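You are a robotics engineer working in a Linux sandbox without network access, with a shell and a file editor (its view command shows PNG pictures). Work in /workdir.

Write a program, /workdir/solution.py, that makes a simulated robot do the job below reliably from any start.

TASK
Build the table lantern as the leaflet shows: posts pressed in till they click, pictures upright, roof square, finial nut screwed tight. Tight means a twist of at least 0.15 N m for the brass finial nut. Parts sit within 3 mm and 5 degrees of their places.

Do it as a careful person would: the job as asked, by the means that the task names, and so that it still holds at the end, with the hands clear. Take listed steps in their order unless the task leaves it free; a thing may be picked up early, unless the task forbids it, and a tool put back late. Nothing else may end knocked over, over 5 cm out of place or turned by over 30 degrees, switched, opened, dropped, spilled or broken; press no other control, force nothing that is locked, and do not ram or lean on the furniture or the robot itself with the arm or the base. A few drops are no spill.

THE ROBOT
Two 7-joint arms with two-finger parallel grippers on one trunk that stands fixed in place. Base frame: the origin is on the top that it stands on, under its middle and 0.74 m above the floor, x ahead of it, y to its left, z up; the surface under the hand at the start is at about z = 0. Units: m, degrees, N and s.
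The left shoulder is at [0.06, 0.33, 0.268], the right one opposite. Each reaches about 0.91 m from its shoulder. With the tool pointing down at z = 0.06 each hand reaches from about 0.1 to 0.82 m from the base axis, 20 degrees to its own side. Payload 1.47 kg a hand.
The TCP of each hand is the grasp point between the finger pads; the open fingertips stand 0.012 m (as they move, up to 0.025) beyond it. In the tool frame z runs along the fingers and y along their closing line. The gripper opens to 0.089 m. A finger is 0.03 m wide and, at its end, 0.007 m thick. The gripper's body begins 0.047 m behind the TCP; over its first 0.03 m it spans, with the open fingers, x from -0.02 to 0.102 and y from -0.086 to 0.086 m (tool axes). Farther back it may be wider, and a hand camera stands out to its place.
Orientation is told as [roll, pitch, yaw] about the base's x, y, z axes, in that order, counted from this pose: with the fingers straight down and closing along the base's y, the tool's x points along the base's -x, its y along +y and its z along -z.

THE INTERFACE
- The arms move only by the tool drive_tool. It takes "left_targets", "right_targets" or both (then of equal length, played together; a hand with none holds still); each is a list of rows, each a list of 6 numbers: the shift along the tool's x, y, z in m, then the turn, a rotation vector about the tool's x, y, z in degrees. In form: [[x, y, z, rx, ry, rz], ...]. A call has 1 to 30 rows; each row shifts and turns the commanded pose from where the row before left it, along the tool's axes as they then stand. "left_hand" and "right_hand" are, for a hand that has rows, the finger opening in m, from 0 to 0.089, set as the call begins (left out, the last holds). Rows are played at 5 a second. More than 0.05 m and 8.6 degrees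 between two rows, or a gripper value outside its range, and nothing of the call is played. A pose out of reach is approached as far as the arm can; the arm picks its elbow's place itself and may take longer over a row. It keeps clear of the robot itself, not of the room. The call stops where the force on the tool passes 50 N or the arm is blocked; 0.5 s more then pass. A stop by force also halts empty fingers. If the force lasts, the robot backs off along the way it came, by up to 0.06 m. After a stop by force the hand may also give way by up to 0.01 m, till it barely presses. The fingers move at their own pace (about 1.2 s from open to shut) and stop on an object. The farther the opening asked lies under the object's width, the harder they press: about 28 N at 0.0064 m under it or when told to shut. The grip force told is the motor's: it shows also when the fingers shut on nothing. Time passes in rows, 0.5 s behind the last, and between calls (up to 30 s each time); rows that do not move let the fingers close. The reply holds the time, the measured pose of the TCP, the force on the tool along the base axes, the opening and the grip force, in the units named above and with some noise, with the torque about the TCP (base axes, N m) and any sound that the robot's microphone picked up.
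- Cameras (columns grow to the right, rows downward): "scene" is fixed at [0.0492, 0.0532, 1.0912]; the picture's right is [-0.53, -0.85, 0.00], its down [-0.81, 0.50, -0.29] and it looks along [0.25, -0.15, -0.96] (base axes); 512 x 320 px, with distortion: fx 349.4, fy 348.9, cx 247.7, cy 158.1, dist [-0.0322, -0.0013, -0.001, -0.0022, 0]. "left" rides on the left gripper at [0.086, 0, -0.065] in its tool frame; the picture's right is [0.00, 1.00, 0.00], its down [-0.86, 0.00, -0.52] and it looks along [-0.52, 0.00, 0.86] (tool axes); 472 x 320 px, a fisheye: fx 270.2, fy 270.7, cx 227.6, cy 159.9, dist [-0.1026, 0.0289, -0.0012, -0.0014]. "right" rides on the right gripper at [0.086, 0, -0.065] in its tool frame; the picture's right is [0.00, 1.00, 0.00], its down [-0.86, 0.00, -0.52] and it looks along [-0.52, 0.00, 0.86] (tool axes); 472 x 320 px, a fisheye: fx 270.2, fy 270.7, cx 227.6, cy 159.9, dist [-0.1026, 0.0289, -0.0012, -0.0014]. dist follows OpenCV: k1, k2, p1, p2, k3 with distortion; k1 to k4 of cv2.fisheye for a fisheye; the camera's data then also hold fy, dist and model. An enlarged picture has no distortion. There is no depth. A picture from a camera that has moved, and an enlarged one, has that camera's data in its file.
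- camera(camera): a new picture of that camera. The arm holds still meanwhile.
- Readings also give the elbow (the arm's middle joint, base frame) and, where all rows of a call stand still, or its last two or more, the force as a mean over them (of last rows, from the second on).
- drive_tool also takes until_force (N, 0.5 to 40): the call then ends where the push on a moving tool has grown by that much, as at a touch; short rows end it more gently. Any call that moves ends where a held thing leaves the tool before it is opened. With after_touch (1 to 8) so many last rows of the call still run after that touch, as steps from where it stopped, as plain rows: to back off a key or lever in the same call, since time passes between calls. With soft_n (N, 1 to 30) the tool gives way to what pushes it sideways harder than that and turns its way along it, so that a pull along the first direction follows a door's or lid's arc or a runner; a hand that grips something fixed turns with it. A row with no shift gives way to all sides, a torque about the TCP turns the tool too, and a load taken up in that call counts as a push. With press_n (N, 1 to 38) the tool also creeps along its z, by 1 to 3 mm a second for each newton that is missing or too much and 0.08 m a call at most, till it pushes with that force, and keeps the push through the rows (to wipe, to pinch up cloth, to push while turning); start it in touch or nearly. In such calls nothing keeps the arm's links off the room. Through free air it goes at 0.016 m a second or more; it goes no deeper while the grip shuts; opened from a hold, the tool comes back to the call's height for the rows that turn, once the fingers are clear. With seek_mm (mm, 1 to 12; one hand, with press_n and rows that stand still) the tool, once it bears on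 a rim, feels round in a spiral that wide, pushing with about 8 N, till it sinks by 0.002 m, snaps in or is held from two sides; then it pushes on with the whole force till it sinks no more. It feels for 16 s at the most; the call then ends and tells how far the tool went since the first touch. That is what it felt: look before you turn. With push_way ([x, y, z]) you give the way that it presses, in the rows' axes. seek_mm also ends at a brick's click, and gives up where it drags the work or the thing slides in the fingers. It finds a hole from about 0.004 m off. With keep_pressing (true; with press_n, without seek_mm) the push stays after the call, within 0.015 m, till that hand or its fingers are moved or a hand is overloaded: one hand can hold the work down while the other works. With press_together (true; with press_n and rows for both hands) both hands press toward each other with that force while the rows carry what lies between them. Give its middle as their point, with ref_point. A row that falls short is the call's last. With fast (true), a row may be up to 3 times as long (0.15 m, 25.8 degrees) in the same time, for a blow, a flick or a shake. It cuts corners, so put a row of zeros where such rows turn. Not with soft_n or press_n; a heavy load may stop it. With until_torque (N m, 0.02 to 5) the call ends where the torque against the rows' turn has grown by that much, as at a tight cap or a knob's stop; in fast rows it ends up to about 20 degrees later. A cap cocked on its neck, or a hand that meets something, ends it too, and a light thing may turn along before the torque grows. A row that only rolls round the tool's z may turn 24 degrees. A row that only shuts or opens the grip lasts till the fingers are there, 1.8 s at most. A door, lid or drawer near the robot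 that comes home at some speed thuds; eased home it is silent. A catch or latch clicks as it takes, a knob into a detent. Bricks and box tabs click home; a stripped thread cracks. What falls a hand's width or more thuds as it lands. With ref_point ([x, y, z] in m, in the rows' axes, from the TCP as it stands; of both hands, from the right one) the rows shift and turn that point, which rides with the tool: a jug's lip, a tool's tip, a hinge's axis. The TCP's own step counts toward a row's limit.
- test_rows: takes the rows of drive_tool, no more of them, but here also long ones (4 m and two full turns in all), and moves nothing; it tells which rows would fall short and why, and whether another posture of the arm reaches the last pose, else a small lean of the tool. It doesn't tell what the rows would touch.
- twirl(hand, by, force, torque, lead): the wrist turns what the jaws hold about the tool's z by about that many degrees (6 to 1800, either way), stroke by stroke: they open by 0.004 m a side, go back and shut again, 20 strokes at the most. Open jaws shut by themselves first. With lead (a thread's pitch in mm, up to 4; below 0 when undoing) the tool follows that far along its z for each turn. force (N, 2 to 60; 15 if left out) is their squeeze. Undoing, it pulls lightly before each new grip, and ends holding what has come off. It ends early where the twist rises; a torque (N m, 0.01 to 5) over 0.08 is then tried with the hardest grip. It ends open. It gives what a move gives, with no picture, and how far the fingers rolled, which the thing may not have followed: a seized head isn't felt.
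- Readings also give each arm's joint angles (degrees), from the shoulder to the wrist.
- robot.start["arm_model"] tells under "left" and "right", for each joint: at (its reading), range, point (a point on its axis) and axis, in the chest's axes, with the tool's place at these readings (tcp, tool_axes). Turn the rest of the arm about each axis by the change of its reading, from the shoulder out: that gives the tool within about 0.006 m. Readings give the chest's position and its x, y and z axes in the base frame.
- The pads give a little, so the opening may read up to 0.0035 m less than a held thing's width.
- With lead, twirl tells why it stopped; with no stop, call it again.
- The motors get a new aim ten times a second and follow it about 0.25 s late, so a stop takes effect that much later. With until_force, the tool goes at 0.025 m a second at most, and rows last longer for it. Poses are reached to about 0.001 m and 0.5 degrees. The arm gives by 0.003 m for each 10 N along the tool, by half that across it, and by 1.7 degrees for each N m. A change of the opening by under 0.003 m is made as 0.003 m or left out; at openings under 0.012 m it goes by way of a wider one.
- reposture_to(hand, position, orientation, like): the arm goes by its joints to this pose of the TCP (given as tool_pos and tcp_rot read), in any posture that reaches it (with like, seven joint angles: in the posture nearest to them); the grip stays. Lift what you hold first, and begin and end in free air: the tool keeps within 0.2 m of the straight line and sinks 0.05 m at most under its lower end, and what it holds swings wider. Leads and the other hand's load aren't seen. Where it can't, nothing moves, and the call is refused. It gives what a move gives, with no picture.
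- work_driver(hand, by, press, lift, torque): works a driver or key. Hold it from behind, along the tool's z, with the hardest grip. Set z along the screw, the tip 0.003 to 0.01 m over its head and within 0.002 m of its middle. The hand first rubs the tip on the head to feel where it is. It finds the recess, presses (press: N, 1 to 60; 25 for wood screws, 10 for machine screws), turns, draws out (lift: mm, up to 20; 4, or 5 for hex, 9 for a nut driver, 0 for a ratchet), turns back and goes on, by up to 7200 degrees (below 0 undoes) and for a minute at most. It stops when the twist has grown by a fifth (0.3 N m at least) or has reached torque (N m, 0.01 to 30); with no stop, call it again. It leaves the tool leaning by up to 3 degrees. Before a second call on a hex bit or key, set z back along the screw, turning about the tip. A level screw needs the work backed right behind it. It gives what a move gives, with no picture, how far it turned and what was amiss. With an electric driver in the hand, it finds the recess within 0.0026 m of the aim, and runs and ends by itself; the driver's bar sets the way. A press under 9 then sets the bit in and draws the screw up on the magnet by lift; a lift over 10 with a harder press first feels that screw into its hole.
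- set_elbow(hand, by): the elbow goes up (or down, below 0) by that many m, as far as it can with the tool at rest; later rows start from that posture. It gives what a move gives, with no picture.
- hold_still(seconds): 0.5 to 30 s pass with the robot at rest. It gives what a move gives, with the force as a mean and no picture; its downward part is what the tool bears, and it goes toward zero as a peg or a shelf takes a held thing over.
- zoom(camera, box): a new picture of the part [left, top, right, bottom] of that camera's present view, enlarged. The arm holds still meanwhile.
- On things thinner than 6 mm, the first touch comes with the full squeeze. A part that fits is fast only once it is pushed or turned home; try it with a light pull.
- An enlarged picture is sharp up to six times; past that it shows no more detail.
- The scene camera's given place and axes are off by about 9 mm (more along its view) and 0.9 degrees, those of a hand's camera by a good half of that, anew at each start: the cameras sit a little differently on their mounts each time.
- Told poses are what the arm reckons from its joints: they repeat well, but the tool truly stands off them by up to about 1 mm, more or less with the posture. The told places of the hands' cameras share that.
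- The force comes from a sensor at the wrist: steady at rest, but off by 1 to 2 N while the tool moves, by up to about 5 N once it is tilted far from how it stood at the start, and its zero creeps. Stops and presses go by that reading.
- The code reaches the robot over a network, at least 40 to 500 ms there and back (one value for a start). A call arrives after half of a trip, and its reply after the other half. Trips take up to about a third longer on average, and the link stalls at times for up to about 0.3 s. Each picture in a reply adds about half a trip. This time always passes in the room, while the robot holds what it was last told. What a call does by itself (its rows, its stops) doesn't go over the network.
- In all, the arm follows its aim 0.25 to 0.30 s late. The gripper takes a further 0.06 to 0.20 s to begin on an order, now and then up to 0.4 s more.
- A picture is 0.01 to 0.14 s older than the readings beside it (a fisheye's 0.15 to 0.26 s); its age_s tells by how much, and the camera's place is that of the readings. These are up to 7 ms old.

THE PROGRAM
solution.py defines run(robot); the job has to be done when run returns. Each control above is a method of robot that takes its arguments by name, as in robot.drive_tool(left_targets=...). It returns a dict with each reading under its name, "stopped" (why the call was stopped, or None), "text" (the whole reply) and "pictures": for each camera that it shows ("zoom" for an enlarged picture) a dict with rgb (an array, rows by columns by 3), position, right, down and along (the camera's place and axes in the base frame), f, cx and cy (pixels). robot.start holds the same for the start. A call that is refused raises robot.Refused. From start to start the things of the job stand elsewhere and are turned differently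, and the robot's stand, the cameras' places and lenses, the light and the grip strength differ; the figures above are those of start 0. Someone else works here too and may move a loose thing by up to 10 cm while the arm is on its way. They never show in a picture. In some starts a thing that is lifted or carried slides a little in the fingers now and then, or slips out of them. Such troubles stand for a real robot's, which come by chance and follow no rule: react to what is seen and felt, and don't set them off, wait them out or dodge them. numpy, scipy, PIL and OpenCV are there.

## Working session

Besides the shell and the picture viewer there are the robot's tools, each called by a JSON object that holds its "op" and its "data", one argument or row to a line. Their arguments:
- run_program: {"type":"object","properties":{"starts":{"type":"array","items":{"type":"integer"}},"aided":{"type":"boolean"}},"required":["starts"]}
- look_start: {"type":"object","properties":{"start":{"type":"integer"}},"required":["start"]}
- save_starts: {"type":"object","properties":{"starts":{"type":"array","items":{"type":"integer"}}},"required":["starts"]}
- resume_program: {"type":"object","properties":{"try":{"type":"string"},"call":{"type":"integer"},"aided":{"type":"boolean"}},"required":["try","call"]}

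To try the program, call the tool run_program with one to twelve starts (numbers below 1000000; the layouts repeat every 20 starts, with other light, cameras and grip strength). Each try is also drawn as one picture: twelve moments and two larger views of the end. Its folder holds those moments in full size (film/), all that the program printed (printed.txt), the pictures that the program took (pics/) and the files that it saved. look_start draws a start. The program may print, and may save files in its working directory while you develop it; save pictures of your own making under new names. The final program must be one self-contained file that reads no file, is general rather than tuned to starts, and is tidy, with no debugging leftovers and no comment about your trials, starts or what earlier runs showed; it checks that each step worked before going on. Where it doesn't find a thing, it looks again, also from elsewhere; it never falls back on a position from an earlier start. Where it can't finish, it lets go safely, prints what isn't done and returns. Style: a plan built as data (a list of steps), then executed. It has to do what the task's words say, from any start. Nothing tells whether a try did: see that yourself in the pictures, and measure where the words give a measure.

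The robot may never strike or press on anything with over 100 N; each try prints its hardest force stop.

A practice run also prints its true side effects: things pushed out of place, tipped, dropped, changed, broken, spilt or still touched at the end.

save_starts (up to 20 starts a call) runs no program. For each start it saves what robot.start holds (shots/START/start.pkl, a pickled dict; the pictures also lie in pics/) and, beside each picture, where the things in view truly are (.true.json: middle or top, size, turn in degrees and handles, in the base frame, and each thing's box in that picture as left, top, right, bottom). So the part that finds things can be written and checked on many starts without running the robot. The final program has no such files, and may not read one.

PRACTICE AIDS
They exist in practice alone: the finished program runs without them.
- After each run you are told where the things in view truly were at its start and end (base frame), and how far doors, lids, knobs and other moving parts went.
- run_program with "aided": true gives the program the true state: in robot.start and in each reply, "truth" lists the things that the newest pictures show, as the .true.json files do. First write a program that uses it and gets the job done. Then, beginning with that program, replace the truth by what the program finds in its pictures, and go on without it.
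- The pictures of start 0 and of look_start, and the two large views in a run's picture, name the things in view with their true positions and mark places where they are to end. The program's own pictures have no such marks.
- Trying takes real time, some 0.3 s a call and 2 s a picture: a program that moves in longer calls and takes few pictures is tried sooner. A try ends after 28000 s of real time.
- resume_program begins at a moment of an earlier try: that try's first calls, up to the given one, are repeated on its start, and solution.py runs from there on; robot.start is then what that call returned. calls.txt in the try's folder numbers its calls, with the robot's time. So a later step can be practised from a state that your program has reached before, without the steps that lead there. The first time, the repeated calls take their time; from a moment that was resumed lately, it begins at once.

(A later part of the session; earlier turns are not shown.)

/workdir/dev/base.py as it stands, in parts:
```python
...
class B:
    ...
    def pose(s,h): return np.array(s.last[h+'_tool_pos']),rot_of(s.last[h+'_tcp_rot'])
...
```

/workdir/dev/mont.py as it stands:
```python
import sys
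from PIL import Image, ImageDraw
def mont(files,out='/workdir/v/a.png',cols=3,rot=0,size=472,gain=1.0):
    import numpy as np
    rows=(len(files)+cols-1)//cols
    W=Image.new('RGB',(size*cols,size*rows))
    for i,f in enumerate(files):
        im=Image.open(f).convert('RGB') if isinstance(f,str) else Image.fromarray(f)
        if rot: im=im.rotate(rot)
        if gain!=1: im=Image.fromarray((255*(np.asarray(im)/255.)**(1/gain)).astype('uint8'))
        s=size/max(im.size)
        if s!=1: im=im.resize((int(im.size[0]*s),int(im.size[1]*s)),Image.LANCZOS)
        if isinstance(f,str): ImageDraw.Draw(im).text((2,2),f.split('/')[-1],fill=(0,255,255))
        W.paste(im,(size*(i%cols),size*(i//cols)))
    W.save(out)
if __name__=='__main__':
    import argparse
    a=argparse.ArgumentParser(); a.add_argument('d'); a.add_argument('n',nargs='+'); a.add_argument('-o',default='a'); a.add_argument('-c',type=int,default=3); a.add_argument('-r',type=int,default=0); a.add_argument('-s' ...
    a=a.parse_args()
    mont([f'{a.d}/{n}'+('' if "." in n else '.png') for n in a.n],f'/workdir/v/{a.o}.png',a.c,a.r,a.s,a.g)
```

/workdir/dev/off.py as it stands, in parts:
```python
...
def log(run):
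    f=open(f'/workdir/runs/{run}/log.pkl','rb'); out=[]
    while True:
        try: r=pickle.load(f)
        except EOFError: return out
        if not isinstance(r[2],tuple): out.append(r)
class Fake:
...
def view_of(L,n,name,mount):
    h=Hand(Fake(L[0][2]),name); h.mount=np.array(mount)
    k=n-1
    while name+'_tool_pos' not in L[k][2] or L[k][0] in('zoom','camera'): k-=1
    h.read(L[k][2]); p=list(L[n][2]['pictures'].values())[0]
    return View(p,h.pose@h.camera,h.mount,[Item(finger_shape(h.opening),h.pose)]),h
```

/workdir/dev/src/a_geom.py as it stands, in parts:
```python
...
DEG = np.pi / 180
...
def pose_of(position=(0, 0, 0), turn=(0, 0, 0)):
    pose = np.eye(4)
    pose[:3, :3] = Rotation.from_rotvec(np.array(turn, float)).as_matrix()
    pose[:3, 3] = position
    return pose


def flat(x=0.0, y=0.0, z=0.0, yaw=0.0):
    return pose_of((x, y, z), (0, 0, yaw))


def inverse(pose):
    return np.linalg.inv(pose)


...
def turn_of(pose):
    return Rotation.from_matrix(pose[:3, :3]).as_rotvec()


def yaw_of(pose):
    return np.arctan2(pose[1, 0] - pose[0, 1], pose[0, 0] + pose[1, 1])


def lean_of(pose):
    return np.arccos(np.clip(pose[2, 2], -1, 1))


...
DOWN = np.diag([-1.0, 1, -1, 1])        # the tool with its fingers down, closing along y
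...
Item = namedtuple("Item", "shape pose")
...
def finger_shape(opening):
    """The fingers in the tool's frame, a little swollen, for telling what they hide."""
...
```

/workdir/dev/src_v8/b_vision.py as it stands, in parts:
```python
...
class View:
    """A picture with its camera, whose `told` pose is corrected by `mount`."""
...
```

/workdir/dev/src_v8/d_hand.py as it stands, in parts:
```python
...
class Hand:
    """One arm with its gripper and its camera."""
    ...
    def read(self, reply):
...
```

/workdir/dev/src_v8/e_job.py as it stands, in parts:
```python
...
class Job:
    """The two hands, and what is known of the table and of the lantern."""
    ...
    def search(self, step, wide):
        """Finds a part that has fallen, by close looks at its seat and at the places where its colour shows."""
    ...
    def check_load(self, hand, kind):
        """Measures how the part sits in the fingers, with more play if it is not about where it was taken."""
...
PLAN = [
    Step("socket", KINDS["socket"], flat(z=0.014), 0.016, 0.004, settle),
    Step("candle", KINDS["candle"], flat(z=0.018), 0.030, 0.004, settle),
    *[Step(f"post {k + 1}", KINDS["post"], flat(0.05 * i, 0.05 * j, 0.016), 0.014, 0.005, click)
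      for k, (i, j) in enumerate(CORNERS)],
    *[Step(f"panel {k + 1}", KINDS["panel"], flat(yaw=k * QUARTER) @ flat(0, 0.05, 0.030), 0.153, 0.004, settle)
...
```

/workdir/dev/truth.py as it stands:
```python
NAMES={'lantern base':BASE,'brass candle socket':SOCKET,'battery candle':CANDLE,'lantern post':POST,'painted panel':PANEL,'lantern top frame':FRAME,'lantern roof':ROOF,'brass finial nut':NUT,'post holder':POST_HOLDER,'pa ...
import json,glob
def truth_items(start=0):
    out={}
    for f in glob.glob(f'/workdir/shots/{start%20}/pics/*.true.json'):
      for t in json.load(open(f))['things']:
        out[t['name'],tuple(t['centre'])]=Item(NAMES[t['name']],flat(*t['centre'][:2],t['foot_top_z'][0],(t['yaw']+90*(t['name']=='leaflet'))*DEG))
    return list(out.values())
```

```bash
cd /workdir; sed -n 330,640p dev/src/e_job.py; cat dev/src/z_dev.py
```

```text
        views.append(hand.look(carry(item.pose, kind.shape.points), 0.015))
        frame = upright(item.pose @ flat(z=min(kind.shape.top, kind.grip + 0.02)))
        found = fit(views, item, spans, [self.lantern(), *self.loose(item)], frame)
        if found.score < self.needed:
            raise Lost(f"the {kind.name} is not where it was")
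        return found.pose

    def seize(self, hand, kind, item, tool):
        """Closes the hand on a part, at a tool pose that is corrected by a close look."""
        grasp = inverse(item.pose) @ tool
        place = self.measure(hand, kind, item, self.approach(kind, tool, 0.04))
        hand.move(self.approach(kind, place @ grasp))
        if not hand.move(place @ grasp, until_force=6):
            raise Lost(f"the fingers met something on the way to the {kind.name}")
        hand.grip(0)
        if not hand.holds(kind.width):
            hand.grip(kind.gap)
            raise Lost(f"the fingers did not close on the {kind.name}")
        x, _, z = carry(inverse(hand.pose) @ place, grasp[:3, 3])
        hand.load, hand.origin = Item(kind.shape, pose_of((x, 0, z)) @ inverse(grasp)), place

    def take(self, step):
        _, item, hand, _, tool = self.choose(step)
        self.seize(hand, step.kind, item, tool)
        self.lots = {name: [other for other in lot if other is not item] for name, lot in self.lots.items()}
        self.stray = None
        return hand

    def stand_up(self, hand, kind):
        """Sets a part that was taken lying down on a free spot, so nearly upright that it settles on its foot.

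        If it is held the wrong way round for that, it is laid there, to be taken again.
        """
        hand.move(raised(hand.aim, 0.03), 0.008)
        rights = hand.load.pose[0, 2] > 0
        turn = [np.pi, 0, 55 * DEG, 0] if rights else [QUARTER, *hand.polar(hand.origin @ inverse(hand.load.pose))[4:]]
        tools = [hand.from_polar([radius, hand.side * bearing * DEG, 0.03, *turn])
                 for radius in (0.47, 0.53) for bearing in range(10, -61, -10)]
        obstacles = self.obstacles(tools, 0.35)
        rooms = [min(0.08, hand.room(tool, OPEN, obstacles)) for tool in tools]
        if max(rooms) < 0.025:
            raise Trouble(f"there is no room to stand the {kind.name} up")
        tool = tools[np.argmax(rooms)]
        self.park(hand)
        self.travel(hand, raised(tool, hand.hang(tool) - 0.01))
        hand.sink(0.03, 4)
        if not hand.holds(kind.width):
            raise Trouble(f"the {kind.name} slipped out of the fingers")
        pose = self.release(hand, kind).pose
        self.stray = flat(*pose[:2, 3]) if rights else pose
        self.lots[kind.name] = [Item(kind.shape, self.stray)]

    # ------------------------------------------------------------ putting it in

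    def lookout(self, hand, step, seat):
        """An upright tool pose near the seat, from which the camera sees both the load and the lantern."""
        tool = self.base @ seat @ inverse(hand.load.pose)
        lookout = raised(upright(tool @ DOWN), step.entry + 0.035) @ flat(x=step.kind.aside) @ DOWN
        if lean_of(tool @ DOWN) > 5 * DEG:
            return raised(lookout, max(0, self.floor(hand, lookout) + hand.hang(lookout) - lookout[2, 3]))
        return lookout

    def choose_seat(self, hand, step):
        """Of the part's equal turns on its seat, the one that suits the hand best."""
        obstacles = self.obstacles([self.base @ step.seat], 0.3, above=0.05)

        def tool_at(seat):
            return self.base @ seat @ inverse(hand.load.pose)

        def cost(seat):
            cramp = 0.14 + step.kind.shape.radius - hand.polar(self.lookout(hand, step, seat))[0]
            room = hand.room(raised(tool_at(seat), -0.016), step.kind.gap, obstacles)
            return self.awkwardness(hand, tool_at(seat), room) + 0.3 * max(0, cramp)

        def reached(seat):
            lookout = self.lookout(hand, step, seat)
            return hand.reaches(self.route(hand, lookout), hand.arc(lookout, tool_at(seat)))

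        seats = sorted((step.seat @ flat(yaw=yaw) for yaw in np.arange(0, 359 * DEG, step.kind.period)), key=cost)
        self.make_way(hand)
        seat = next((seat for seat in seats[:12] if cost(seat) < cost(seats[0]) + 0.02 and reached(seat)), seats[0])
        self.tried.append(tool_at(seat))
        return seat

    def check_load(self, hand, kind):
        """Measures how the part sits in the fingers, with more play if it is not about where it was taken."""
        if not hand.holds(kind.width):
            raise Trouble(f"the {kind.name} slipped out of the fingers")
        view = hand.look(carry(hand.held().pose, kind.shape.points), 0.012)
        slender, wide = kind.shape in (POST, PANEL), kind.shape in (FRAME, ROOF)
        view.in_front = [] if slender else view.in_front
        grasp = inverse(hand.load.pose)
        yaw = yaw_of(grasp @ DOWN)
        body = Item(Group([Item(kind.shape, flat(yaw=-yaw))]), hand.held().pose @ flat(z=-0.008, yaw=yaw))
        spans = {X: 0.4 * MM if slender or kind.shape is NUT else 2 * MM, Y: 1.5 * MM, Z: 0.015}
        spans.update({PITCH: 2 * DEG} if slender else {YAW: 3 * DEG} if wide else {})
        frame = body.pose @ flat(z=kind.grip)
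        found = fit([view], body, spans, (), frame)
        for more in [{YAW: 30 * DEG}] * wide + [{X: 5 * MM, PITCH: 8 * DEG}]:
            if found.score < 0.65:
                other = fit([view], body, {**spans, **more}, (), frame)
                found = other if other.score > found.score + 0.12 else found
        if found.score > 0.45:
            seen = inverse(hand.pose) @ found.pose @ flat(yaw=-yaw)
            seen[1, 3] = (seen[1, 3] + hand.load.pose[1, 3]) / 2
            if slender and lean_of(grasp @ seen) < 2 * DEG:
                seen[:3, :3] = hand.load.pose[:3, :3]
            hand.load = Item(kind.shape, seen)

    def check_lantern(self, hand, level):
        """Measures where the lantern stands, by its edges at about the given height."""
        lantern = self.lantern((min(level, 0.185) - 0.02, level + 0.02))
        view = hand.look(carry(self.base, block(0.068, 0.068, min(level, 0.185), level)), 0.005)
        found = fit([view], lantern, {X: 6 * MM, Y: 6 * MM, YAW: 2 * DEG}, [*self.loose(), hand.held()], raised(self.base, level))
        if found.score < self.needed:
            raise Lost("the lantern is not where it was")
        self.base = found.pose

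    def put(self, hand, step):
        """Brings the held part to its seat. Returns the seat, turned as the part lies on it."""
        hand.move(raised(hand.aim, 0.03), 0.008)
        seat = self.choose_seat(hand, step)
        lookout = self.lookout(hand, step, seat)
        if step.kind.aside:
            # A wide part comes near the shoulder only with the elbow up, which turns the shoulder's bulge away.
            self.travel(hand, hand.out_to(lookout, 0.33))
            hand.raise_elbow()
        self.travel(hand, lookout)
        self.check_load(hand, step.kind)
        self.check_lantern(hand, step.seat[2, 3] + step.entry)
        over = raised(self.base @ seat @ inverse(hand.load.pose), step.entry + 0.03)
        if lean_of(over @ DOWN) > 5 * DEG:
            self.travel(hand, over)
        elif step.kind.aside:
            hand.move(over)
        if not self.insert(hand, self.base @ seat, step.entry, step.loose):
            raise Trouble(f"the {step.name} does not go in")
        return seat

    @staticmethod
    def insert(hand, target, entry, loose):
        """Lowers the held part on its target, feeling round for the way in where it meets a rim."""
        goal = target @ inverse(hand.load.pose)
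        if not hand.move(raised(goal, entry + 6 * MM), 0.01):
            return False
        for tap, shift in enumerate(TAPS):
            if tap:
                hand.follow([raised(hand.aim, 3 * MM), shifted(goal, (*shift, hand.aim[2, 3] - goal[2, 3] + 3 * MM))])
            for force in (4, 9):
                hand.sink(hand.gap(target) + 0.02, force, 0.005 if entry > 0.05 else 0.004)
                if not hand.touched or hand.opening < 1.5 * MM:
                    return False
                if hand.gap(target) < loose:
                    return hand.gap(target) > -8 * MM
                if tap and hand.gap(target) > entry - 1 * MM:
                    break
        return False

    @staticmethod
    def release(hand, kind):
        """Opens the hand and lifts it off the part, which it returns."""
        item = hand.held()
        hand.grip(kind.gap)
        hand.load = None
        hand.move(raised(hand.aim, kind.shape.top - kind.grip + 0.08), 0.025, rest=2)
        return item

    def stays(self, hand, item):
        """Whether a part that was let go shows square on its seat, from where the hand is or else from aside."""
        shape, pose = item
        spans = {X: 4 * MM, Y: 4 * MM, **({} if shape in ROUND else {YAW: 5 * DEG})}
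        for twist in (None, 70, 160):
            if twist:
                self.eye(hand, carry(pose, (0, 0, shape.top)), 0.25, twist)
            view = hand.look(carry(pose, shape.points), 0.01)
            found = fit([view], item, spans, [self.lantern()], raised(pose, shape.top))
            if found.score > 0.42 and (shape is not ROOF or abs(yaw_of(inverse(pose) @ found.pose)) < 3 * DEG):
                return True
        return False

    # ------------------------------------------------------------ steps and their troubles

    def attempt(self, step):
        """One go at a step. Tells whether it is done."""
        if not self.surveyed:
            self.survey(step)
        hand, seat = next((hand for hand in self.hands if hand.load), None), None
        if hand is None:
            hand = self.take(step)
            seat = self.seat_under(step, hand.origin)
        if lies(hand.origin):
            self.stand_up(hand, step.kind)
            return False
        if seat is None:
            seat = self.put(hand, step)
        fastened = step.fasten(hand, self.base @ seat)
        item = self.release(hand, step.kind)
        if not fastened:
            self.lots[step.kind.name], self.stray = [item], item.pose
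        elif step.fasten is settle and not self.stays(hand, Item(item.shape, self.base @ seat)):
            self.stray = item.pose
            raise Lost(f"the {step.name} does not show on its seat")
        else:
            self.built.append(Item(item.shape, seat))
        return fastened

    def carry_out(self, step):
        self.tried, last = [], Trouble(f"the {step.name} could not be fitted")
        for attempt in range(ATTEMPTS):
            self.needed = 0.42 if attempt else 0.55
            try:
                if self.attempt(step):
                    return
            except Trouble as trouble:
                print(f"{step.name}: {trouble}")
                self.recover(step, trouble)
                last = trouble
        raise last

    def recover(self, step, trouble):
        self.surveyed &= not isinstance(trouble, Lost)
        for hand in self.hands:
            if hand.load:
                hand.rest(1.5)
            if hand.load and not hand.holds(step.kind.width):
                self.stray, self.surveyed, hand.load = hand.held().pose, False, None
            if not hand.load or isinstance(trouble, Stuck) or hand.drift() > 55 * DEG:
                self.park(hand)

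    def finish(self):
        """Puts back whatever is still held, and takes the hands away."""
        for hand in self.hands:
            if hand.load:
                self.make_way(hand)
                hand.follow(self.route(hand, raised(hand.origin @ inverse(hand.load.pose), 0.05)))
                self.insert(hand, hand.origin, 0.035, 0.004)
                hand.grip(hand.opening + 0.02)
                hand.load = None
        for hand in self.hands:
            self.park(hand)


def settle(hand, seat):
    """Presses a part that lies loose down on its seat."""
    hand.sink(0.02, 9, 0.002)
    if hand.gap(seat) > 4 * MM:
        raise Trouble("the part does not settle")
    return True


def click(hand, seat):
    """Presses a post in, harder each time and from straight above its hole. Tells whether it clicked.

    A hard press slides the post up against the palm, whose height then shows if it stands in its hole at all.
    """
    height = hand.gap(seat)
    for force in (19, 19, 25, 33):
        if not hand.clicked:
            hand.sink(0.04, force, 0.002)
        if hand.clicked:
            return True
        hand.move(shifted(hand.aim, (*(seat - hand.aim)[:2, 3], 0)), 0.002, until_force=12)
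    slide = inverse(hand.pose)[:3, :3] @ (0, 0, height - hand.gap(seat))
    hand.load = Item(POST, shifted(hand.load.pose, slide))
    if hand.pose[2, 3] - seat[2, 3] > POST.top - 0.040:
        raise Trouble("the post does not click")
    return hand.clicked


def screw(hand, seat):
    """Turns the nut down its thread, which takes an upright hand. Tells whether it got tight."""
    if lean_of(hand.pose @ DOWN) > 4 * DEG:
        return False
    if hand.gap(seat) > 7.5 * MM:
        hand.sink(0.012, 4, 0.002)
    return any(hand.twirl(1800, 0.25) and hand.gap(seat) < 3 * MM for _ in range(4))


PLAN = [
    Step("socket", KINDS["socket"], flat(z=0.014), 0.016, 0.004, settle),
    Step("candle", KINDS["candle"], flat(z=0.018), 0.030, 0.004, settle),
    *[Step(f"post {k + 1}", KINDS["post"], flat(0.05 * i, 0.05 * j, 0.016), 0.014, 0.005, click)
      for k, (i, j) in enumerate(CORNERS)],
    *[Step(f"panel {k + 1}", KINDS["panel"], flat(yaw=k * QUARTER) @ flat(0, 0.05, 0.030), 0.153, 0.004, settle)
      for k in range(4)],
    Step("top frame", KINDS["frame"], flat(z=0.170), 0.013, 0.004, settle),
    Step("roof", KINDS["roof"], flat(z=0.186), 0.056, 0.004, settle),
    Step("finial nut", KINDS["nut"], flat(z=0.230), 0.012, 0.009, screw),
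]


def run(robot):
    job, steps = Job(robot), list(PLAN)
    try:
        for hand in job.hands[::-1]:
            job.park(hand)
        while steps:
            job.carry_out(steps[0])
            steps.pop(0)
        print("The lantern is built.")
    except (Trouble, robot.Refused) as trouble:
        print(f"Stopped, as {trouble}. Not done: {', '.join(step.name for step in steps)}.")
    job.finish()


# ================================================================ DEV ONLY
import pickle as _pk, os as _os, time as _time
_fit, _n = fit, [0]
def overlay(view, item, others=(), col=(0, 255, 0), im=None):
    if im is None: im = cv2.resize((255 * (view.rgb / 255.) ** 0.7).astype('uint8'), None, fx=1.5, fy=1.5, interpolation=cv2.INTER_CUBIC)
    e = view.visible_edges(item, others)
    for u in view.project(carry(item.pose, e[:, :3])):
        cv2.circle(im, tuple(int(round((c * 1.5 + .25) * 16)) for c in u), 18, col, -1, cv2.LINE_AA, 4)
    return im
def shape_name(s):
    if isinstance(s, Group): return '+'.join(dict.fromkeys(shape_name(i.shape)[:4] for i in s.items))
    return next((k for k, v in globals().items() if v is s), '?')
def show(p): return f"[{p[0,3]*1e3:.1f} {p[1,3]*1e3:.1f} {p[2,3]*1e3:.1f} | {np.round(turn_of(flat(yaw=-yaw_of(p))@p)[:2]/DEG,1)} yaw {yaw_of(p)/DEG:.1f}]"
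SAVE_FITS = True
def fit(views, item, spans, others=(), frame=None):
    r = _fit(views, item, spans, others, frame); pivot = (0, 0, 0) if frame is None else (inverse(item.pose) @ frame)[:3, 3]
    if SAVE_FITS and getattr(views[0], 'tag', None) is not None:
        tag = views[0].tag; _n[0] += 1
        d = inverse(item.pose) @ r.pose; piv = np.array(pivot, float)
        print(f"    fit {tag} {shape_name(item.shape)} {show(r.pose)} d={np.round((carry(d,piv)-piv)*1e3,1)} {np.round(turn_of(d)/DEG,1)} score {r.score:.2f} n {r.count}")
        _os.makedirs('fits', exist_ok=True)
        name = f'fits/{tag}.jpg'
        if _os.path.exists(name): name = f'fits/{tag}_{_n[0]}.jpg'
        cv2.imwrite(name, overlay(views[0], Item(item.shape, r.pose), others)[..., ::-1])
    return r
_look = Hand.look
def _look2(self, *a, **k):
    v = _look(self, *a, **k); v.tag = self.robot.n; return v
Hand.look = _look2
class Spy:
    def __init__(s, robot):
        s._r = robot; s.start = robot.start; s.Refused = robot.Refused; s.n = 0; s.truth = {}
        s.f = open('log.pkl', 'wb'); _pk.dump(('start', {}, robot.start), s.f)
    def __getattr__(s, name):
        def call(**k):
            try: r = getattr(s._r, name)(**k)
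            except s.Refused as e:
                _pk.dump((name, k, ('refused', str(e))), s.f); s.f.flush(); print('   REFUSED', name, e); raise
            s.n += 1; _pk.dump((name, k, r), s.f); s.f.flush()
            if 'truth' in r: s.last_truth = r['truth']
            if name == 'test_rows' and 'every row' not in r['text']: print(f'  #{s.n} test:', r['text'][:260])
            if name not in ('zoom', 'camera', 'test_rows'):
                h = k.get('hand') or ('left' if 'left_targets' in k else 'right' if 'right_targets' in k else getattr(s, 'h', 'left')); s.h = h
                opts = ' '.join(f'{a}={round(b,4) if isinstance(b,float) else b}' for a, b in k.items() if not a.endswith('targets') and a != 'hand')
                extra = ' / '.join(l for l in r['text'].split('\n') if not l.startswith(('left_', 'right_', 'chest', 'clock', 'left joints', 'right joints', 'head pan')))
                extra = extra.replace("the force on the tool changed by as much as was asked", "FORCE").replace("; the commanded pose now lies on the row's line, as far along as the tool got", "")
                print(f"  #{s.n} {r['clock']:.0f}s {name[:5]} {h[0]}{len(k.get(h+'_targets',[]))} {opts} p={np.round(np.array(r[h+'_tool_pos'])*1e3,1).tolist()} r={r[h+'_tcp_rot']} F={r[h+'_force']} T={r[h+'_torque']} o={r[h+'_opening']*1e3:.1f} g={r[h+'_gripper_force']} J={[round(j) for j in r[h+'_joint angles']]} {extra}".replace(', ', ','))
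            return r
        return call
def _dump(items): return [(shape_name(s), p) for s, p in items]
def _undump(items): return [Item(globals()[s], p) for s, p in items]
def save_job(job, name, **more):
    _os.makedirs('states', exist_ok=True)
    _pk.dump(dict(n=job.robot.n, base=job.base, lots={k: _dump(v) for k, v in job.lots.items()}, missing=job.missing, surveys=job.surveys, surveyed=job.surveyed, built=_dump(job.built), more=more, stray=job.stray, walls=(job.far, job.right),
                  hands=[dict(mount=h.mount, cal=h.calibrated, aim=h.aim, trust=h.readings, camera=h.camera, origin=h.origin, load=h.load and _dump([h.load])) for h in job.hands]), open(f'states/{name}.pkl', 'wb'))
    print(f'=== state {name} at call {job.robot.n}')
def load_job(robot, run_dir, name):
    st = _pk.load(open(f'/workdir/runs/{run_dir}/states/{name}.pkl', 'rb')); now = robot.start
    first = glob.glob(f'/workdir/runs/*_start{run_dir.split("start")[1]}/log.pkl')
    robot.start = next(r for r in (_pk.load(open(f, 'rb'))[2] for f in sorted(first)) if r['clock'] == 0)
    job = Job(robot); job.base, job.lots, job.built = st['base'], {k: _undump(v) for k, v in st['lots'].items()}, _undump(st['built']); robot.n = st['n']
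    job.stray = st.get('stray'); job.far, job.right = st.get('walls', (.75, -.7))
    job.missing, job.surveys, job.surveyed = st['missing'], st['surveys'], st['surveyed']
    for h, d in zip(job.hands, st['hands']):
        h.read(now); h.mount, h.calibrated, h.aim, h.readings, h.camera, h.origin, h.load = d['mount'], d['cal'], d['aim'], d['trust'], d['camera'], d['origin'], d['load'] and _undump(d['load'])[0]
    return job
import glob
def _wrap(cls, name, before=None, after=None, static=False):
    old = getattr(cls, name)
    def new(*a, **k):
        if before: before(*a, **k)
        r = old(*a, **k)
        if after: after(r, *a, **k)
        return r
    setattr(cls, name, staticmethod(new) if static else new)
_target = [None]
def _step(job, step):
    save_job(job, f's{[s.name for s in PLAN].index(step.name)}'); print('STEP', step.name)
_wrap(Job, 'carry_out', _step)
_wrap(Job, 'recover', lambda job, step, t: save_job(job, f'r{job.robot.n}'))
_wrap(Job, 'insert', lambda h, t, *a: _target.__setitem__(0, t), static=True)
_wrap(Hand, 'sink', None, lambda r, h, *a: h.load and _target[0] is not None and print('    touch', show(inverse(_target[0]) @ h.held().pose)))
_wrap(Job, 'calibrate', None, lambda r, job, h, w: print('CAL', h.name, np.round(h.mount[:3] * 1e3, 2), np.round(h.mount[3:] / DEG, 2), show(job.base)))
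_wrap(Job, 'choose', None, lambda r, job, step: print('    chose', r.hand.name, show(r.tool @ DOWN), 'pen', r.penalty, 'polar', np.round(r.hand.polar(r.tool)[[0, 3]] / [1, DEG], 2), 'room', round(1e3 * r.hand.room(r.tool, step.kind.gap, job.obstacles([r.tool], .15, r.item)), 1), 'cost', round(r.cost * 1e3, 1)))
def _quiet(*a):
    global SAVE_FITS; SAVE_FITS = False
def _found(r, S, lot, taken):
    global SAVE_FITS; SAVE_FITS = True
    print('    find', shape_name(lot[-1].shape), len(lot), f'{r[0]:.2f}', show(r[1][0].pose), f'moved {apart(r[1][0].pose, lot[0].pose)*1e3:.0f}')
_wrap(Survey, 'find', _quiet, _found)
_wrap(Survey, 'strays', None, lambda r, *a: print('    strays', [show(p) for p in r[:3]]))
_locate = locate
def locate(views, kind, place, others):
    global SAVE_FITS; SAVE_FITS = False; t = _time.process_time(); r = _locate(views, kind, place, others); SAVE_FITS = True
    print(f'    locate {views[0].tag} {show(r.pose)} tilt {lean_of(r.pose)/DEG:.0f} score {r.score:.2f} n {r.count} cpu {_time.process_time()-t:.0f}')
    _os.makedirs('fits', exist_ok=True)
    for v in views: cv2.imwrite(f'fits/{v.tag}.jpg', overlay(v, Item(kind.shape, r.pose), others)[..., ::-1])
    return r
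_old_load = [None]
_wrap(Job, 'check_load', lambda job, h, k: _old_load.__setitem__(0, h.load.pose), lambda r, job, h, k: print('    in hand moved', np.round((h.load.pose - _old_load[0])[:3, 3] * 1e3, 1), np.round(turn_of(h.load.pose @ inverse(_old_load[0])) / DEG, 1)))
_run = run
def run(robot):
    t = _time.process_time()
    import contextlib
    with open('dev.txt', 'w', buffering=1) as f, contextlib.redirect_stdout(f):
        try: _run(Spy(robot))
        finally:
            print('cpu', round(_time.process_time() - t))
    for l in open('dev.txt'):
        if not l.startswith((' ', 'CAL', 'STEP', '===')): print(l[:200].rstrip())
```

```bash
cd /workdir; cat dev/off.py; echo ------; cat dev/slides.py; echo ------; cat dev/t24.py; echo -----; cat dev/ed.py; echo ----; cat dev/build.py; ls runs | sed 's/_start.*//' | uniq -c; df -h /workdir | tail -1
```

```text
"""offline helpers: load the current source and logs"""
import glob,pickle,sys,json,os
sys.path.insert(0,'/workdir/dev')
exec(''.join(open(p).read() for p in sorted(glob.glob('/workdir/dev/src/[a-y]_*.py'))))
from mont import mont
def overlay(view, item, others=(), col=(0, 255, 0), im=None, k=1.5):
    if im is None: im = cv2.resize((255 * (view.rgb / 255.) ** 0.7).astype('uint8'), None, fx=k, fy=k, interpolation=cv2.INTER_CUBIC)
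    e = view.visible_edges(item, others)
    for u in view.project(carry(item.pose, e[:, :3])):
        cv2.circle(im, tuple(int(round((c * k + (k-1)/2) * 16)) for c in u), 18, col, -1, cv2.LINE_AA, 4)
    return im
def show(p): return f"[{p[0,3]*1e3:.1f} {p[1,3]*1e3:.1f} {p[2,3]*1e3:.1f} | {np.round(turn_of(flat(yaw=-yaw_of(p))@p)[:2]/DEG,2)} yaw {yaw_of(p)/DEG:.2f}]"
def log(run):
    f=open(f'/workdir/runs/{run}/log.pkl','rb'); out=[]
    while True:
        try: r=pickle.load(f)
        except EOFError: return out
        if not isinstance(r[2],tuple): out.append(r)
class Fake:
    def __init__(s,start): s.start=start
def view_of(L,n,name,mount):
    h=Hand(Fake(L[0][2]),name); h.mount=np.array(mount)
    k=n-1
    while name+'_tool_pos' not in L[k][2] or L[k][0] in('zoom','camera'): k-=1
    h.read(L[k][2]); p=list(L[n][2]['pictures'].values())[0]
    return View(p,h.pose@h.camera,h.mount,[Item(finger_shape(h.opening),h.pose)]),h
------
"""true slide of each part between grasp and in-hand look"""
exec(open('/workdir/dev/off.py').read())
import re; exec(open('/workdir/dev/truth.py').read())
TN={v:k for k,v in NAMES.items()}
for pat in sys.argv[1:]:
  for d in sorted(glob.glob(f'/workdir/runs/{pat}'),key=lambda f:(f.split('/')[-1][:3],int(f.split('start')[1]))):
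    run=d.split('/')[-1]; L=log(run); t=open(d+'/dev.txt').read(); out=[]
    for blk in t.split('STEP ')[1:]:
        name=blk.split('\n')[0]; step=next(s for s in PLAN if s.name==name); lines=blk.split('\n')
        k=next((i for i,l in enumerate(lines) if 'in hand moved' in l),None)
        if 'left the tool' in blk: out.append(name[:3]+':OUT')
        if k is None: continue
        n=int(lines[k-1].split()[1]); h=L[n][1]['camera']; view,hand=view_of(L,n,h,np.zeros(6))
        c=[x for x in L[n][2].get('truth',[]) if x['name']==TN[step.kind.shape] and np.hypot(*(x['centre'][:2]-hand.pose[:2,3]))<.03]
        if not c: out.append(name[:3]+':?'); continue
        c=max(c,key=lambda x:x['centre'][2])
        dz=(hand.pose[2,3]-step.kind.grip-(c['centre'][2]-c['size'][2]/2))*1e3
        out.append(f"{name[:3]}:{dz:.0f}"+(f"/t{c['tilt']}" if c['tilt']>1 else ''))
    print(run,' '.join(out))
------
"""collect close looks of socket/candle/post/nut with their fitted poses"""
exec(open('/workdir/dev/off.py').read())
import re
out=[]
for d in sorted(glob.glob('/workdir/runs/0[23][2389]_*')):
    run=d.split('/')[-1]
    if run[:3] not in ('028','029','032','033'): continue
    t=open(d+'/dev.txt').read(); L=log(run); mounts={}
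    for m in re.finditer(r'CAL (\w+) \[([^\]]*)\] \[([^\]]*)\]',t):
        mounts[m[1]]=np.r_[np.array(m[2].split(),float)*1e-3,np.array(m[3].split(),float)*DEG]
    for m in re.finditer(r'fit (\d+) (SOCKET|CANDLE|NUT) \[(\S+) (\S+) (\S+) \|.*score (\S+)',t):
        n=int(m[1]); h=L[n][1]['camera']; v,hand=view_of(L,n,h,mounts[h])
        p=list(L[n][2]['pictures'].values())[0]
        out.append((run,n,m[2],flat(*(float(m[k])*1e-3 for k in (3,4,5))),float(m[6]),p,v.told,mounts[h],hand.opening,hand.pose))
pickle.dump(out,open('/workdir/dev/close.pkl','wb')); print(len(out))
-----
def edit(p):
    global s,path
    path='/workdir/'+p; s=open(path).read()
def rep(a,b,n=1):
    global s
    assert s.count(a)==n,(a,s.count(a))
    s=s.replace(a,b)
def between(a,b,new):
    global s
    i=s.index(a); j=s.index(b,i); s=s[:i]+new+s[j:]
def save(): open(path,'w').write(s)
----
import sys,glob
parts=sorted(glob.glob('/workdir/dev/src/[a-y]_*.py'))
src=''.join(open(p).read() for p in parts)
extra=[a for a in sys.argv[1:] if a.endswith('.py')]
for e in extra: src+='\n'+open(e).read()
if 'final' not in sys.argv: src+=open('/workdir/dev/src/z_dev.py').read()
compile(src,'solution.py','exec')
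open('/workdir/solution.py','w').write(src)
print('built',len(src.split('\n')),'lines')
      1 002
      1 003
      1 004
      1 005
      1 006
      1 007
      1 008
      1 009
      1 010
      1 011
      1 012
      1 013
      4 014
     12 015
      4 016
      1 017
      1 018
      6 019
      8 020
      6 021
     12 022
      8 023
      8 024
      1 025
      1 026
      8 027
      8 028
      8 029
      1 030
      1 031
      8 032
      8 033
      8 034
      8 035
/dev/vda        252G   10G   72G  13% /
```

```bash
cd /workdir; grep -n "in hand moved" -B4 runs/035_start255/dev.txt | sed -n 1,200p | cut -c1-260 | tail -40; cat dev/m11.py; cat dev/resume.txt; cat dev/m12.py
```

```text
470-  #346 516s drive r7  p=[252.1,-44.1,392.8] r=[-0.3,-0.1,-1.2] F=[0.6,0.3,-0.7] T=[-0.05,0.11,-0.01] o=3.5 g=26.2 J=[52,-24,4,113,1,91,-124] 
471-    fit 347 PANE [229.8 -45.2 220.0 | [-0.3  9.1] yaw -1.2] d=[0.4 0.2 8. ] [-0.  -0.4  0. ] score 0.63 n 128
472-    fit 347 PANE [231.9 -45.2 196.4 | [-0.3  6.9] yaw -1.2] d=[  1.6   0.3 -15.1] [-0.  -2.5 -0. ] score 0.69 n 128
473:    in hand moved [-1.2  0.1  0.2] [ 0. -0.  0.]
--
542-  #397 585s drive r2 right_hand=0.0 p=[255.8,-273.7,132.9] r=[2.2,0.1,-74.2] F=[0.6,0.3,-0.4] T=[-0.04,0.06,-0.02] o=3.5 g=25.1 J=[26,-59,-12,176,-11,61,-81] 
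543-  #398 587s drive r4  p=[256.3,-273.3,163.0] r=[2.1,0.1,-74.2] F=[0.5,0.1,-0.9] T=[-0.04,0.07,-0.01] o=3.5 g=25.6 J=[26,-61,-10,171,-10,67,-81] 
544-  #400 590s drive r15  p=[206.2,-94.4,344.9] r=[0.0,-0.2,-91.3] F=[0.4,0.1,-0.8] T=[-0.03,0.07,-0.01] o=3.5 g=25.3 J=[30,-42,18,131,12,90,-45] 
545-    fit 401 PANE [205.9 -94.8 218.6 | [-0.  -0.3] yaw -91.3] d=[-0.3 -0.3  8.6] [ 0.  -0.1  0. ] score 0.88 n 112
546:    in hand moved [ 0.  -0.2 -0.6] [-0.  0.  0.]
--
565-  #417 617s drive r2 right_hand=0.0 p=[217.3,-284.1,133.1] r=[-1.9,-0.1,-73.8] F=[1.3,0.2,-0.1] T=[0.0,0.01,-0.03] o=3.5 g=25.4 J=[23,-68,-7,178,-7,72,-84] 
566-  #418 619s drive r4  p=[217.1,-283.9,163.2] r=[-2.1,-0.1,-73.7] F=[0.6,0.2,-0.6] T=[-0.04,0.1,-0.01] o=3.5 g=24.9 J=[23,-69,-7,173,-6,78,-84] 
567-  #420 623s drive r19  p=[254.7,-145.1,345.8] r=[0.3,-0.2,-1.3] F=[0.5,0.2,-0.7] T=[-0.04,0.07,-0.01] o=3.5 g=25.4 J=[54,-42,-7,132,-5,88,-130] 
568-    fit 421 PANE [255.2 -145.0 218.9 | [ 0.3 -0. ] yaw -1.3] d=[ 0.1 -0.6  8.1] [0.  0.2 0. ] score 0.93 n 127
569:    in hand moved [ 0.2 -0.3 -0.1] [ 0.  0. -0.]
--
590-  #439 658s drive r4  p=[303.0,-261.4,163.2] r=[-1.6,-0.3,106.1] F=[0.6,0.2,-0.8] T=[-0.04,0.1,-0.01] o=3.5 g=25.5 J=[-11,-48,26,164,23,62,70] 
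591-  #441 664s drive r30  p=[306.9,-95.9,343.9] r=[0.1,0.3,-91.7] F=[0.6,-0.1,-0.9] T=[0.0,0.08,0.0] o=3.5 g=25.9 J=[31,-27,9,124,4,83,-49] 
592-  #442 665s drive r1  p=[307.1,-95.9,343.9] r=[-0.1,-0.2,-91.2] F=[0.6,-0.1,-0.8] T=[-0.01,0.09,0.0] o=3.5 g=25.6 J=[31,-27,9,123,4,84,-50] 
593-    fit 443 PANE [306.6 -96.1 197.8 | [-0.1  0. ] yaw -91.2] d=[ -0.3  -0.3 -11.6] [0.  0.2 0. ] score 0.78 n 112
594:    in hand moved [ 0.9 -0.1 19.6] [0. 0. 0.]
--
662-  #529 908s drive r24  p=[233.1,-49.6,265.9] r=[-0.1,0.0,178.5] F=[0.7,-0.2,-1.6] T=[0.03,0.12,-0.01] o=6.0 g=27.0 J=[-13,-54,50,135,39,88,22] 
663-  #530 910s set_e r0 by=0.3 p=[233.6,-49.8,265.1] r=[-0.1,-0.1,178.5] F=[0.9,-0.4,-1.7] T=[0.04,0.13,0.01] o=6.0 g=27.5 J=[48,-29,8,138,4,71,56] right hand out of reach,approached as far as the arm can: row 1
664-  #531 911s drive r5  p=[205.8,-95.0,265.7] r=[-0.1,-0.1,178.5] F=[0.6,-0.2,-1.9] T=[0.02,0.09,0.01] o=6.0 g=27.5 J=[49,-41,7,145,5,76,54] 
665-    fit 532 FRAM [206.2 -94.4 218.8 | [-0.1 -0.1] yaw 178.7] d=[-0.1 -0.5  8.5] [ 0.  -0.   0.2] score 0.73 n 113
666:    in hand moved [ 0.1 -0.3 -0.5] [-0.  -0.  -0.2]
--
763-  #653 1178s drive r30  p=[419.1,-181.5,329.6] r=[0.0,-0.1,-60.0] F=[0.7,-0.5,-1.8] T=[0.08,0.1,-0.01] o=30.0 g=27.8 J=[12,-18,9,118,2,79,-100] 
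764-  #654 1181s drive r11  p=[337.0,-99.1,331.8] r=[0.3,0.1,-1.7] F=[0.8,-0.3,-1.7] T=[0.04,0.11,-0.01] o=30.0 g=28.0 J=[27,-24,10,122,4,81,-143] 
765-  #655 1182s drive r3  p=[336.9,-99.1,331.8] r=[0.3,0.1,-1.7] F=[0.7,-0.4,-1.8] T=[0.07,0.1,-0.01] o=30.0 g=28.3 J=[27,-24,10,122,4,81,-143] 
766-    fit 656 ROOF [336.0 -99.4 278.6 | [0.3 0.1] yaw -1.5] d=[-0.5 -0.6  9. ] [0.  0.  0.2] score 0.95 n 92
767:    in hand moved [ 0.5 -0.3 -1. ] [-0.   0.  -0.2]
--
788-  #673 1213s drive l2 left_hand=0.0 p=[202.0,214.5,30.7] r=[0.0,-15.1,120.0] F=[-0.7,0.5,0.3] T=[-0.03,-0.03,-0.01] o=25.5 g=28.0 J=[6,-26,47,173,23,43,-32] 
789-  #674 1214s drive l4  p=[202.1,214.7,60.6] r=[0.0,-15.1,120.1] F=[-0.1,0.4,-1.3] T=[-0.03,-0.02,0.0] o=25.5 g=28.1 J=[9,-35,42,172,23,53,-34] 
790-  #676 1220s drive l21  p=[257.1,-95.7,307.2] r=[-0.3,0.2,89.1] F=[-0.1,0.2,-1.1] T=[-0.02,-0.04,0.0] o=25.5 g=27.5 J=[10,-4,53,106,3,76,-28] 
791-    fit 677 NUT [257.5 -104.2 278.2 | [-0.3 15.2] yaw 89.1] d=[-0.6 -0.4  8.5] [-0.  0. -0.] score 0.85 n 33
792:    in hand moved [ 0.4 -0.2 -0.6] [0. 0. 0.]

def run(robot):
    import os
    s = os.getcwd().split('start')[-1] if 'start' in os.getcwd() else None
    name, state = open('/workdir/dev/resume.txt').read().split()
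    job = load_job(robot, name, state)
    steps = PLAN[len(job.built):]
    try:
        if state.startswith('r'): job.recover(steps[0], Lost('resumed'))
        for step in steps: job.carry_out(step)
        print('The lantern is built.')
    except Trouble as t: print('Stopped', t)
    job.finish()
024_start53 s12

import random as _random
DROPS = {'top frame': 0, 'roof': 0}
_travel, _cur, _rnd = Job.travel, [None], []
_co = Job.carry_out
def _co2(self, step): _cur[0] = step; return _co(self, step)
Job.carry_out = _co2
def _travel2(self, hand, goal, opening=None):
    name = _cur[0].name
    if hand.load and name in DROPS:
        if not _rnd: _rnd.append(_random.Random(int(self.base[0, 3] * 1e6)))
        tilt = DROPS.pop(name); self.make_way(hand); path = self.route(hand, goal)
        n = _rnd[0].randrange(4, max(5, min(len(path) - 4, 17))); hand.follow(path[:n]); keep = hand.aim
        if hand.opening > .002:
            if tilt: hand.move(hand.aim @ pose_of(turn=(0, tilt * DEG * _rnd[0].choice([-1, 1]), 0)))
            print('DROP', name, show(hand.held().pose)); hand.follow(path[n:n + 3], _cur[0].kind.gap); hand.rest(1.0); hand.grip(0)
        raise Trouble('dropped on purpose')
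    return _travel(self, hand, goal, opening)
Job.travel = _travel2
```

```bash
cd /workdir; cat dev/truth.py; cat > dev/t28.py <<'EOF'
"""collect in-hand looks with the load as it was believed before, and the true slide"""
exec(open('/workdir/dev/off.py').read())
import re; exec(open('/workdir/dev/truth.py').read())
TN={v:k for k,v in NAMES.items()}
num=lambda s: np.array(s.split(),float)
def pose_from(x,y,z,lean,yaw): return flat(float(x)*1e-3,float(y)*1e-3,float(z)*1e-3,float(yaw)*DEG)@pose_of(turn=(*(num(lean)*DEG),0))
FIT=r'fit (\d+) (\w+) \[(\S+) (\S+) (\S+) \| \[([^\]]*)\] yaw (\S+)\] d=\[([^\]]*)\] \[([^\]]*)\] score (\S+)'
out=[]
for d in sorted(glob.glob('/workdir/runs/0[23]*_*')):
    run=d.split('/')[-1]
    if run[:3] not in ('027','028','029','032','033','035'): continue
    t=open(d+'/dev.txt').read(); L=log(run); mounts={}
    for m in re.finditer(r'CAL (\w+) \[([^\]]*)\] \[([^\]]*)\]',t): mounts[m[1]]=np.r_[num(m[2])*1e-3,num(m[3])*DEG]
    for blk in t.split('STEP ')[1:]:
        name=blk.split('\n')[0]; step=next(s for s in PLAN if s.name==name); kind=step.kind; lines=blk.split('\n'); place=None; first=True; tool=None
        for i,l in enumerate(lines):
            m=re.search(FIT,l)
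            if m and globals().get(m[2]) is kind.shape and 'in hand moved' not in ''.join(lines[i+1:i+4]) and i+3<len(lines) and '_hand=0.0 ' in ''.join(lines[i+1:i+6]):
                place=pose_from(*m.groups()[2:7]); first=True
                g=next(x for x in lines[i+1:i+6] if '_hand=0.0 ' in x); k=int(g.split()[0][1:]); hn='left' if 'left_hand' in g else 'right'
                hh=Hand(Fake(L[0][2]),hn); hh.read(L[k][2]); tool=hh.pose
            if 'in hand moved' in l and place is not None:
                n=int(lines[i-1].split()[1]); j=i-1
                while lines[j-1].startswith(f'    fit {n} '): j-=1
                m=re.search(FIT,lines[j]); h=L[n][1]['camera']; view,hand=view_of(L,n,h,mounts[h])
                R=pose_of(turn=num(m[9])*DEG); piv=np.array([0,0,kind.grip]); R[:3,3]=num(m[8])*1e-3+piv-R[:3,:3]@piv
                body=pose_from(*m.groups()[2:7])@inverse(R)
                yaw=yaw_of(inverse(place)@tool@DOWN)
                held=body@flat(z=0.008)@flat(yaw=-(round(yaw/kind.period)*kind.period))
                c=[x for x in L[n][2].get('truth',[]) if x['name']==TN[kind.shape] and np.hypot(*(x['centre'][:2]-hand.pose[:2,3]))<.04]
                c=max(c,key=lambda x:x['centre'][2]) if c else None
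                out.append(dict(run=run,n=n,step=name,first=first,pic=list(L[n][2]['pictures'].values())[0],told=view.told,mount=mounts[h],hand=h,opening=hand.opening,pose=hand.pose,
                                load=inverse(hand.pose)@held,truth=c,old=l.strip(),start=None)); first=False
pickle.dump(out,open('/workdir/dev/inhand2.pkl','wb')); print(len(out))
from collections import Counter
print(Counter(o['step'][:4] for o in out), sum(o['truth'] is None for o in out))
EOF
time python3 dev/t28.py; ls -la dev/inhand2.pkl
```

```text
NAMES={'lantern base':BASE,'brass candle socket':SOCKET,'battery candle':CANDLE,'lantern post':POST,'painted panel':PANEL,'lantern top frame':FRAME,'lantern roof':ROOF,'brass finial nut':NUT,'post holder':POST_HOLDER,'panel holder':PANEL_HOLDER,'leaflet':LEAFLET}
import json,glob
def truth_items(start=0):
    out={}
    for f in glob.glob(f'/workdir/shots/{start%20}/pics/*.true.json'):
      for t in json.load(open(f))['things']:
        out[t['name'],tuple(t['centre'])]=Item(NAMES[t['name']],flat(*t['centre'][:2],t['foot_top_z'][0],(t['yaw']+90*(t['name']=='leaflet'))*DEG))
    return list(out.values())
557
Counter({'post': 178, 'pane': 176, 'sock': 48, 'cand': 43, 'top ': 38, 'roof': 38, 'fini': 36}) 1
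-rw-r--r-- 1 agent agent 372948933 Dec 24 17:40 dev/inhand2.pkl
real	0m28.088s
user	0m15.302s
sys	0m4.023s
```

```bash
cd /workdir; cat > dev/t29.py <<'EOF'
"""benchmark of check_load against truth"""
exec(open('/workdir/dev/off.py').read())
D=pickle.load(open('/workdir/dev/inhand2.pkl','rb'))
class H:
    def __init__(s,o,kind,load=None):
        s.o=o; s.pose=o['pose']; s.opening=o['opening']; s.load=Item(kind.shape,o['load'] if load is None else load)
    holds=Hand.holds; held=Hand.held
    def look(s,*a): return View(s.o['pic'],s.o['told'],s.o['mount'],[Item(finger_shape(s.opening),s.pose)])
def kind_of(o): return next(s for s in PLAN if s.name==o['step']).kind
def true_z(o,kind): 
    c=o['truth']; return c['centre'][2]-c['size'][2]/2*np.cos(c['tilt']*DEG)
if __name__=='__main__' and len(sys.argv)>1:
    _f=fit; LOG=[]
    def fit(*a,**k):
        r=_f(*a,**k); LOG.append(f'{r.score:.2f}/{r.count}'); return r
    errs={}
    for i,o in enumerate(D):
        kind=kind_of(o)
        if kind.name not in sys.argv[1].split(',') or o['truth'] is None: continue
        h=H(o,kind); z0=h.held().pose[2,3]; LOG.clear(); old=h.load.pose
        try: Job.check_load(None,h,kind)
        except Trouble as t: LOG.append(str(t))
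        tz=true_z(o,kind); e=(h.held().pose[2,3]-tz)*1e3; slide=(z0-tz)*1e3; errs.setdefault(kind.name,[]).append(e)
        turn=np.linalg.norm(turn_of(h.load.pose@inverse(old)))/DEG
        if abs(e)>2.5 or abs(slide)>12 or turn>1.5 or len(LOG)>int(os.environ.get('N',1)):
            print(i,o['run'],o['n'],o['step'],'' if o['first'] else 'again',f'slide {slide:.1f} err {e:.1f} turn {turn:.1f} tilt {lean_of(h.held().pose)/DEG:.1f} true {o["truth"]["tilt"]}',*LOG)
    for k,e in errs.items(): print(k,len(e),np.round(np.percentile(e,[0,5,50,95,100]),1))
EOF
time python3 dev/t29.py panel,post,frame,roof,socket,candle,nut
```

```text
19 027_start48 217 post 3  slide 1.0 err -0.1 turn 0.0 tilt 0.1 true 0 0.60/94 0.56/95
20 027_start48 231 post 3 again slide -16.7 err -17.2 turn 8.9 tilt 9.0 true 5 0.47/70 0.60/98
21 027_start48 242 post 3 again slide -16.8 err -3.1 turn 5.0 tilt 5.0 true 5 0.55/107 0.80/50
22 027_start48 251 post 3 again slide -36.5 err -55.6 turn 0.0 tilt 2.1 true 5 0.46/107 0.50/106
23 027_start48 259 post 3 again slide -36.9 err -56.8 turn 0.0 tilt 2.0 true 5 0.46/105 0.48/107
24 027_start48 267 post 3 again slide -35.0 err -55.9 turn 0.0 tilt 2.0 true 4 0.50/107 0.49/106
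25 027_start48 275 post 3 again slide -34.0 err -34.0 turn 0.0 tilt 2.0 true 4 0.41/105 0.51/104
33 027_start59 213 post 4  slide 19.3 err -1.4 turn 2.2 tilt 2.3 true 3 0.83/104
44 028_start60 148 post 2  slide -0.7 err -0.0 turn 0.0 tilt 0.1 true 0 0.64/106 0.65/106
73 028_start68 167 panel 1  slide 16.7 err -0.5 turn 0.0 tilt 0.3 true 0 0.95/101
122 028_start75 115 post 2  slide -0.3 err -0.0 turn 0.0 tilt 0.1 true 0 0.62/105 0.61/106
134 028_start77 125 post 2  slide -0.5 err 0.4 turn 0.0 tilt 0.1 true 0 0.59/106 0.71/105
135 028_start77 141 post 3  slide -1.3 err -1.4 turn 0.0 tilt 0.1 true 0 0.58/106 0.77/105
231 029_start95 134 post 1  slide 12.8 err -0.2 turn 0.0 tilt 0.1 true 0 0.80/106
233 029_start95 166 post 3  slide 14.9 err 0.4 turn 0.0 tilt 0.1 true 1 0.76/106
234 029_start95 186 post 4  slide -0.2 err 0.2 turn 0.0 tilt 0.1 true 1 0.57/95 0.60/95
240 029_start95 307 roof  slide 4.4 err 0.2 turn 4.5 tilt 0.1 true 0 0.95/95
261 032_start51 191 post 4 again slide -0.4 err 3.9 turn 2.1 tilt 1.9 true 2 0.75/85
274 032_start74 154 post 4  slide 12.8 err -0.7 turn 0.0 tilt 0.1 true 0 0.82/108
289 032_start80 194 panel 2  slide 21.6 err -0.1 turn 0.0 tilt 0.3 true 0 0.87/128
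348 033_start200 148 candle  slide 0.4 err -2.6 turn 0.0 tilt 0.2 true 0 0.80/89
396 033_start209 287 top frame  slide 30.7 err 1.1 turn 1.1 tilt 0.1 true 0 0.41/158 0.77/163
397 033_start209 307 roof  slide 3.9 err 0.4 turn 2.3 tilt 0.2 true 0 1.00/93
485 035_start244 315 top frame  slide -0.1 err 0.5 turn 1.6 tilt 0.0 true 0 0.97/119
530 035_start255 167 panel 1  slide 28.0 err 23.3 turn 7.4 tilt 7.6 true 0 0.62/114 0.80/127
531 035_start255 175 panel 1 again slide 22.6 err 21.6 turn 0.0 tilt 7.4 true 2 0.80/127
532 035_start255 183 panel 1 again slide 21.8 err 22.5 turn 0.0 tilt 7.5 true 2 0.75/127
533 035_start255 191 panel 1 again slide 22.5 err 23.9 turn 0.0 tilt 7.4 true 3 0.68/127
534 035_start255 243 panel 1 again slide -2.6 err -26.4 turn 0.0 tilt 7.7 true 19 0.73/128
535 035_start255 295 panel 1 again slide -43.1 err -46.3 turn 2.1 tilt 9.3 true 32 0.79/128
536 035_start255 347 panel 1 again slide -46.5 err -46.7 turn 0.0 tilt 9.5 true 33 0.64/128 0.67/128
539 035_start255 443 panel 4  slide 19.9 err 0.2 turn 0.0 tilt 0.2 true 0 0.87/128
547 035_start257 142 post 3  slide -0.7 err 0.8 turn 0.0 tilt 0.1 true 0 0.62/85 0.73/85
550 035_start257 197 panel 2  slide 29.0 err 11.2 turn 0.0 tilt 0.1 true 0 0.53/126 0.58/126
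551 035_start257 249 panel 2 again slide -0.9 err -10.0 turn 0.0 tilt 8.3 true 12 0.46/127 0.52/127
552 035_start257 301 panel 2 again slide -13.7 err -1.6 turn 18.1 tilt 9.9 true 14 0.48/127 0.68/106
553 035_start257 353 panel 2 again slide -17.1 err -17.1 turn 0.0 tilt 8.3 true 17 0.40/127 0.44/126
554 035_start257 405 panel 2 again slide -27.9 err -27.9 turn 0.0 tilt 8.3 true 26 0.43/127 0.44/126
555 035_start257 457 panel 2 again slide -37.4 err -37.4 turn 0.0 tilt 8.5 true 32 0.43/127 0.44/126
socket 48 [-1.7 -0.9  0.3  1.   1.5]
candle 43 [-2.6 -2.  -1.2 -0.5 -0.2]
post 178 [-56.8  -1.4   0.1   0.8   3.9]
panel 175 [-46.7  -1.    0.1   1.1  23.9]
frame 38 [-0.6 -0.4  0.   0.8  1.1]
roof 38 [-0.5 -0.2  0.4  0.8  1.3]
nut 36 [-0.6 -0.3  0.4  1.   1.3]
real	4m11.080s
user	3m36.216s
sys	0m16.696s
```

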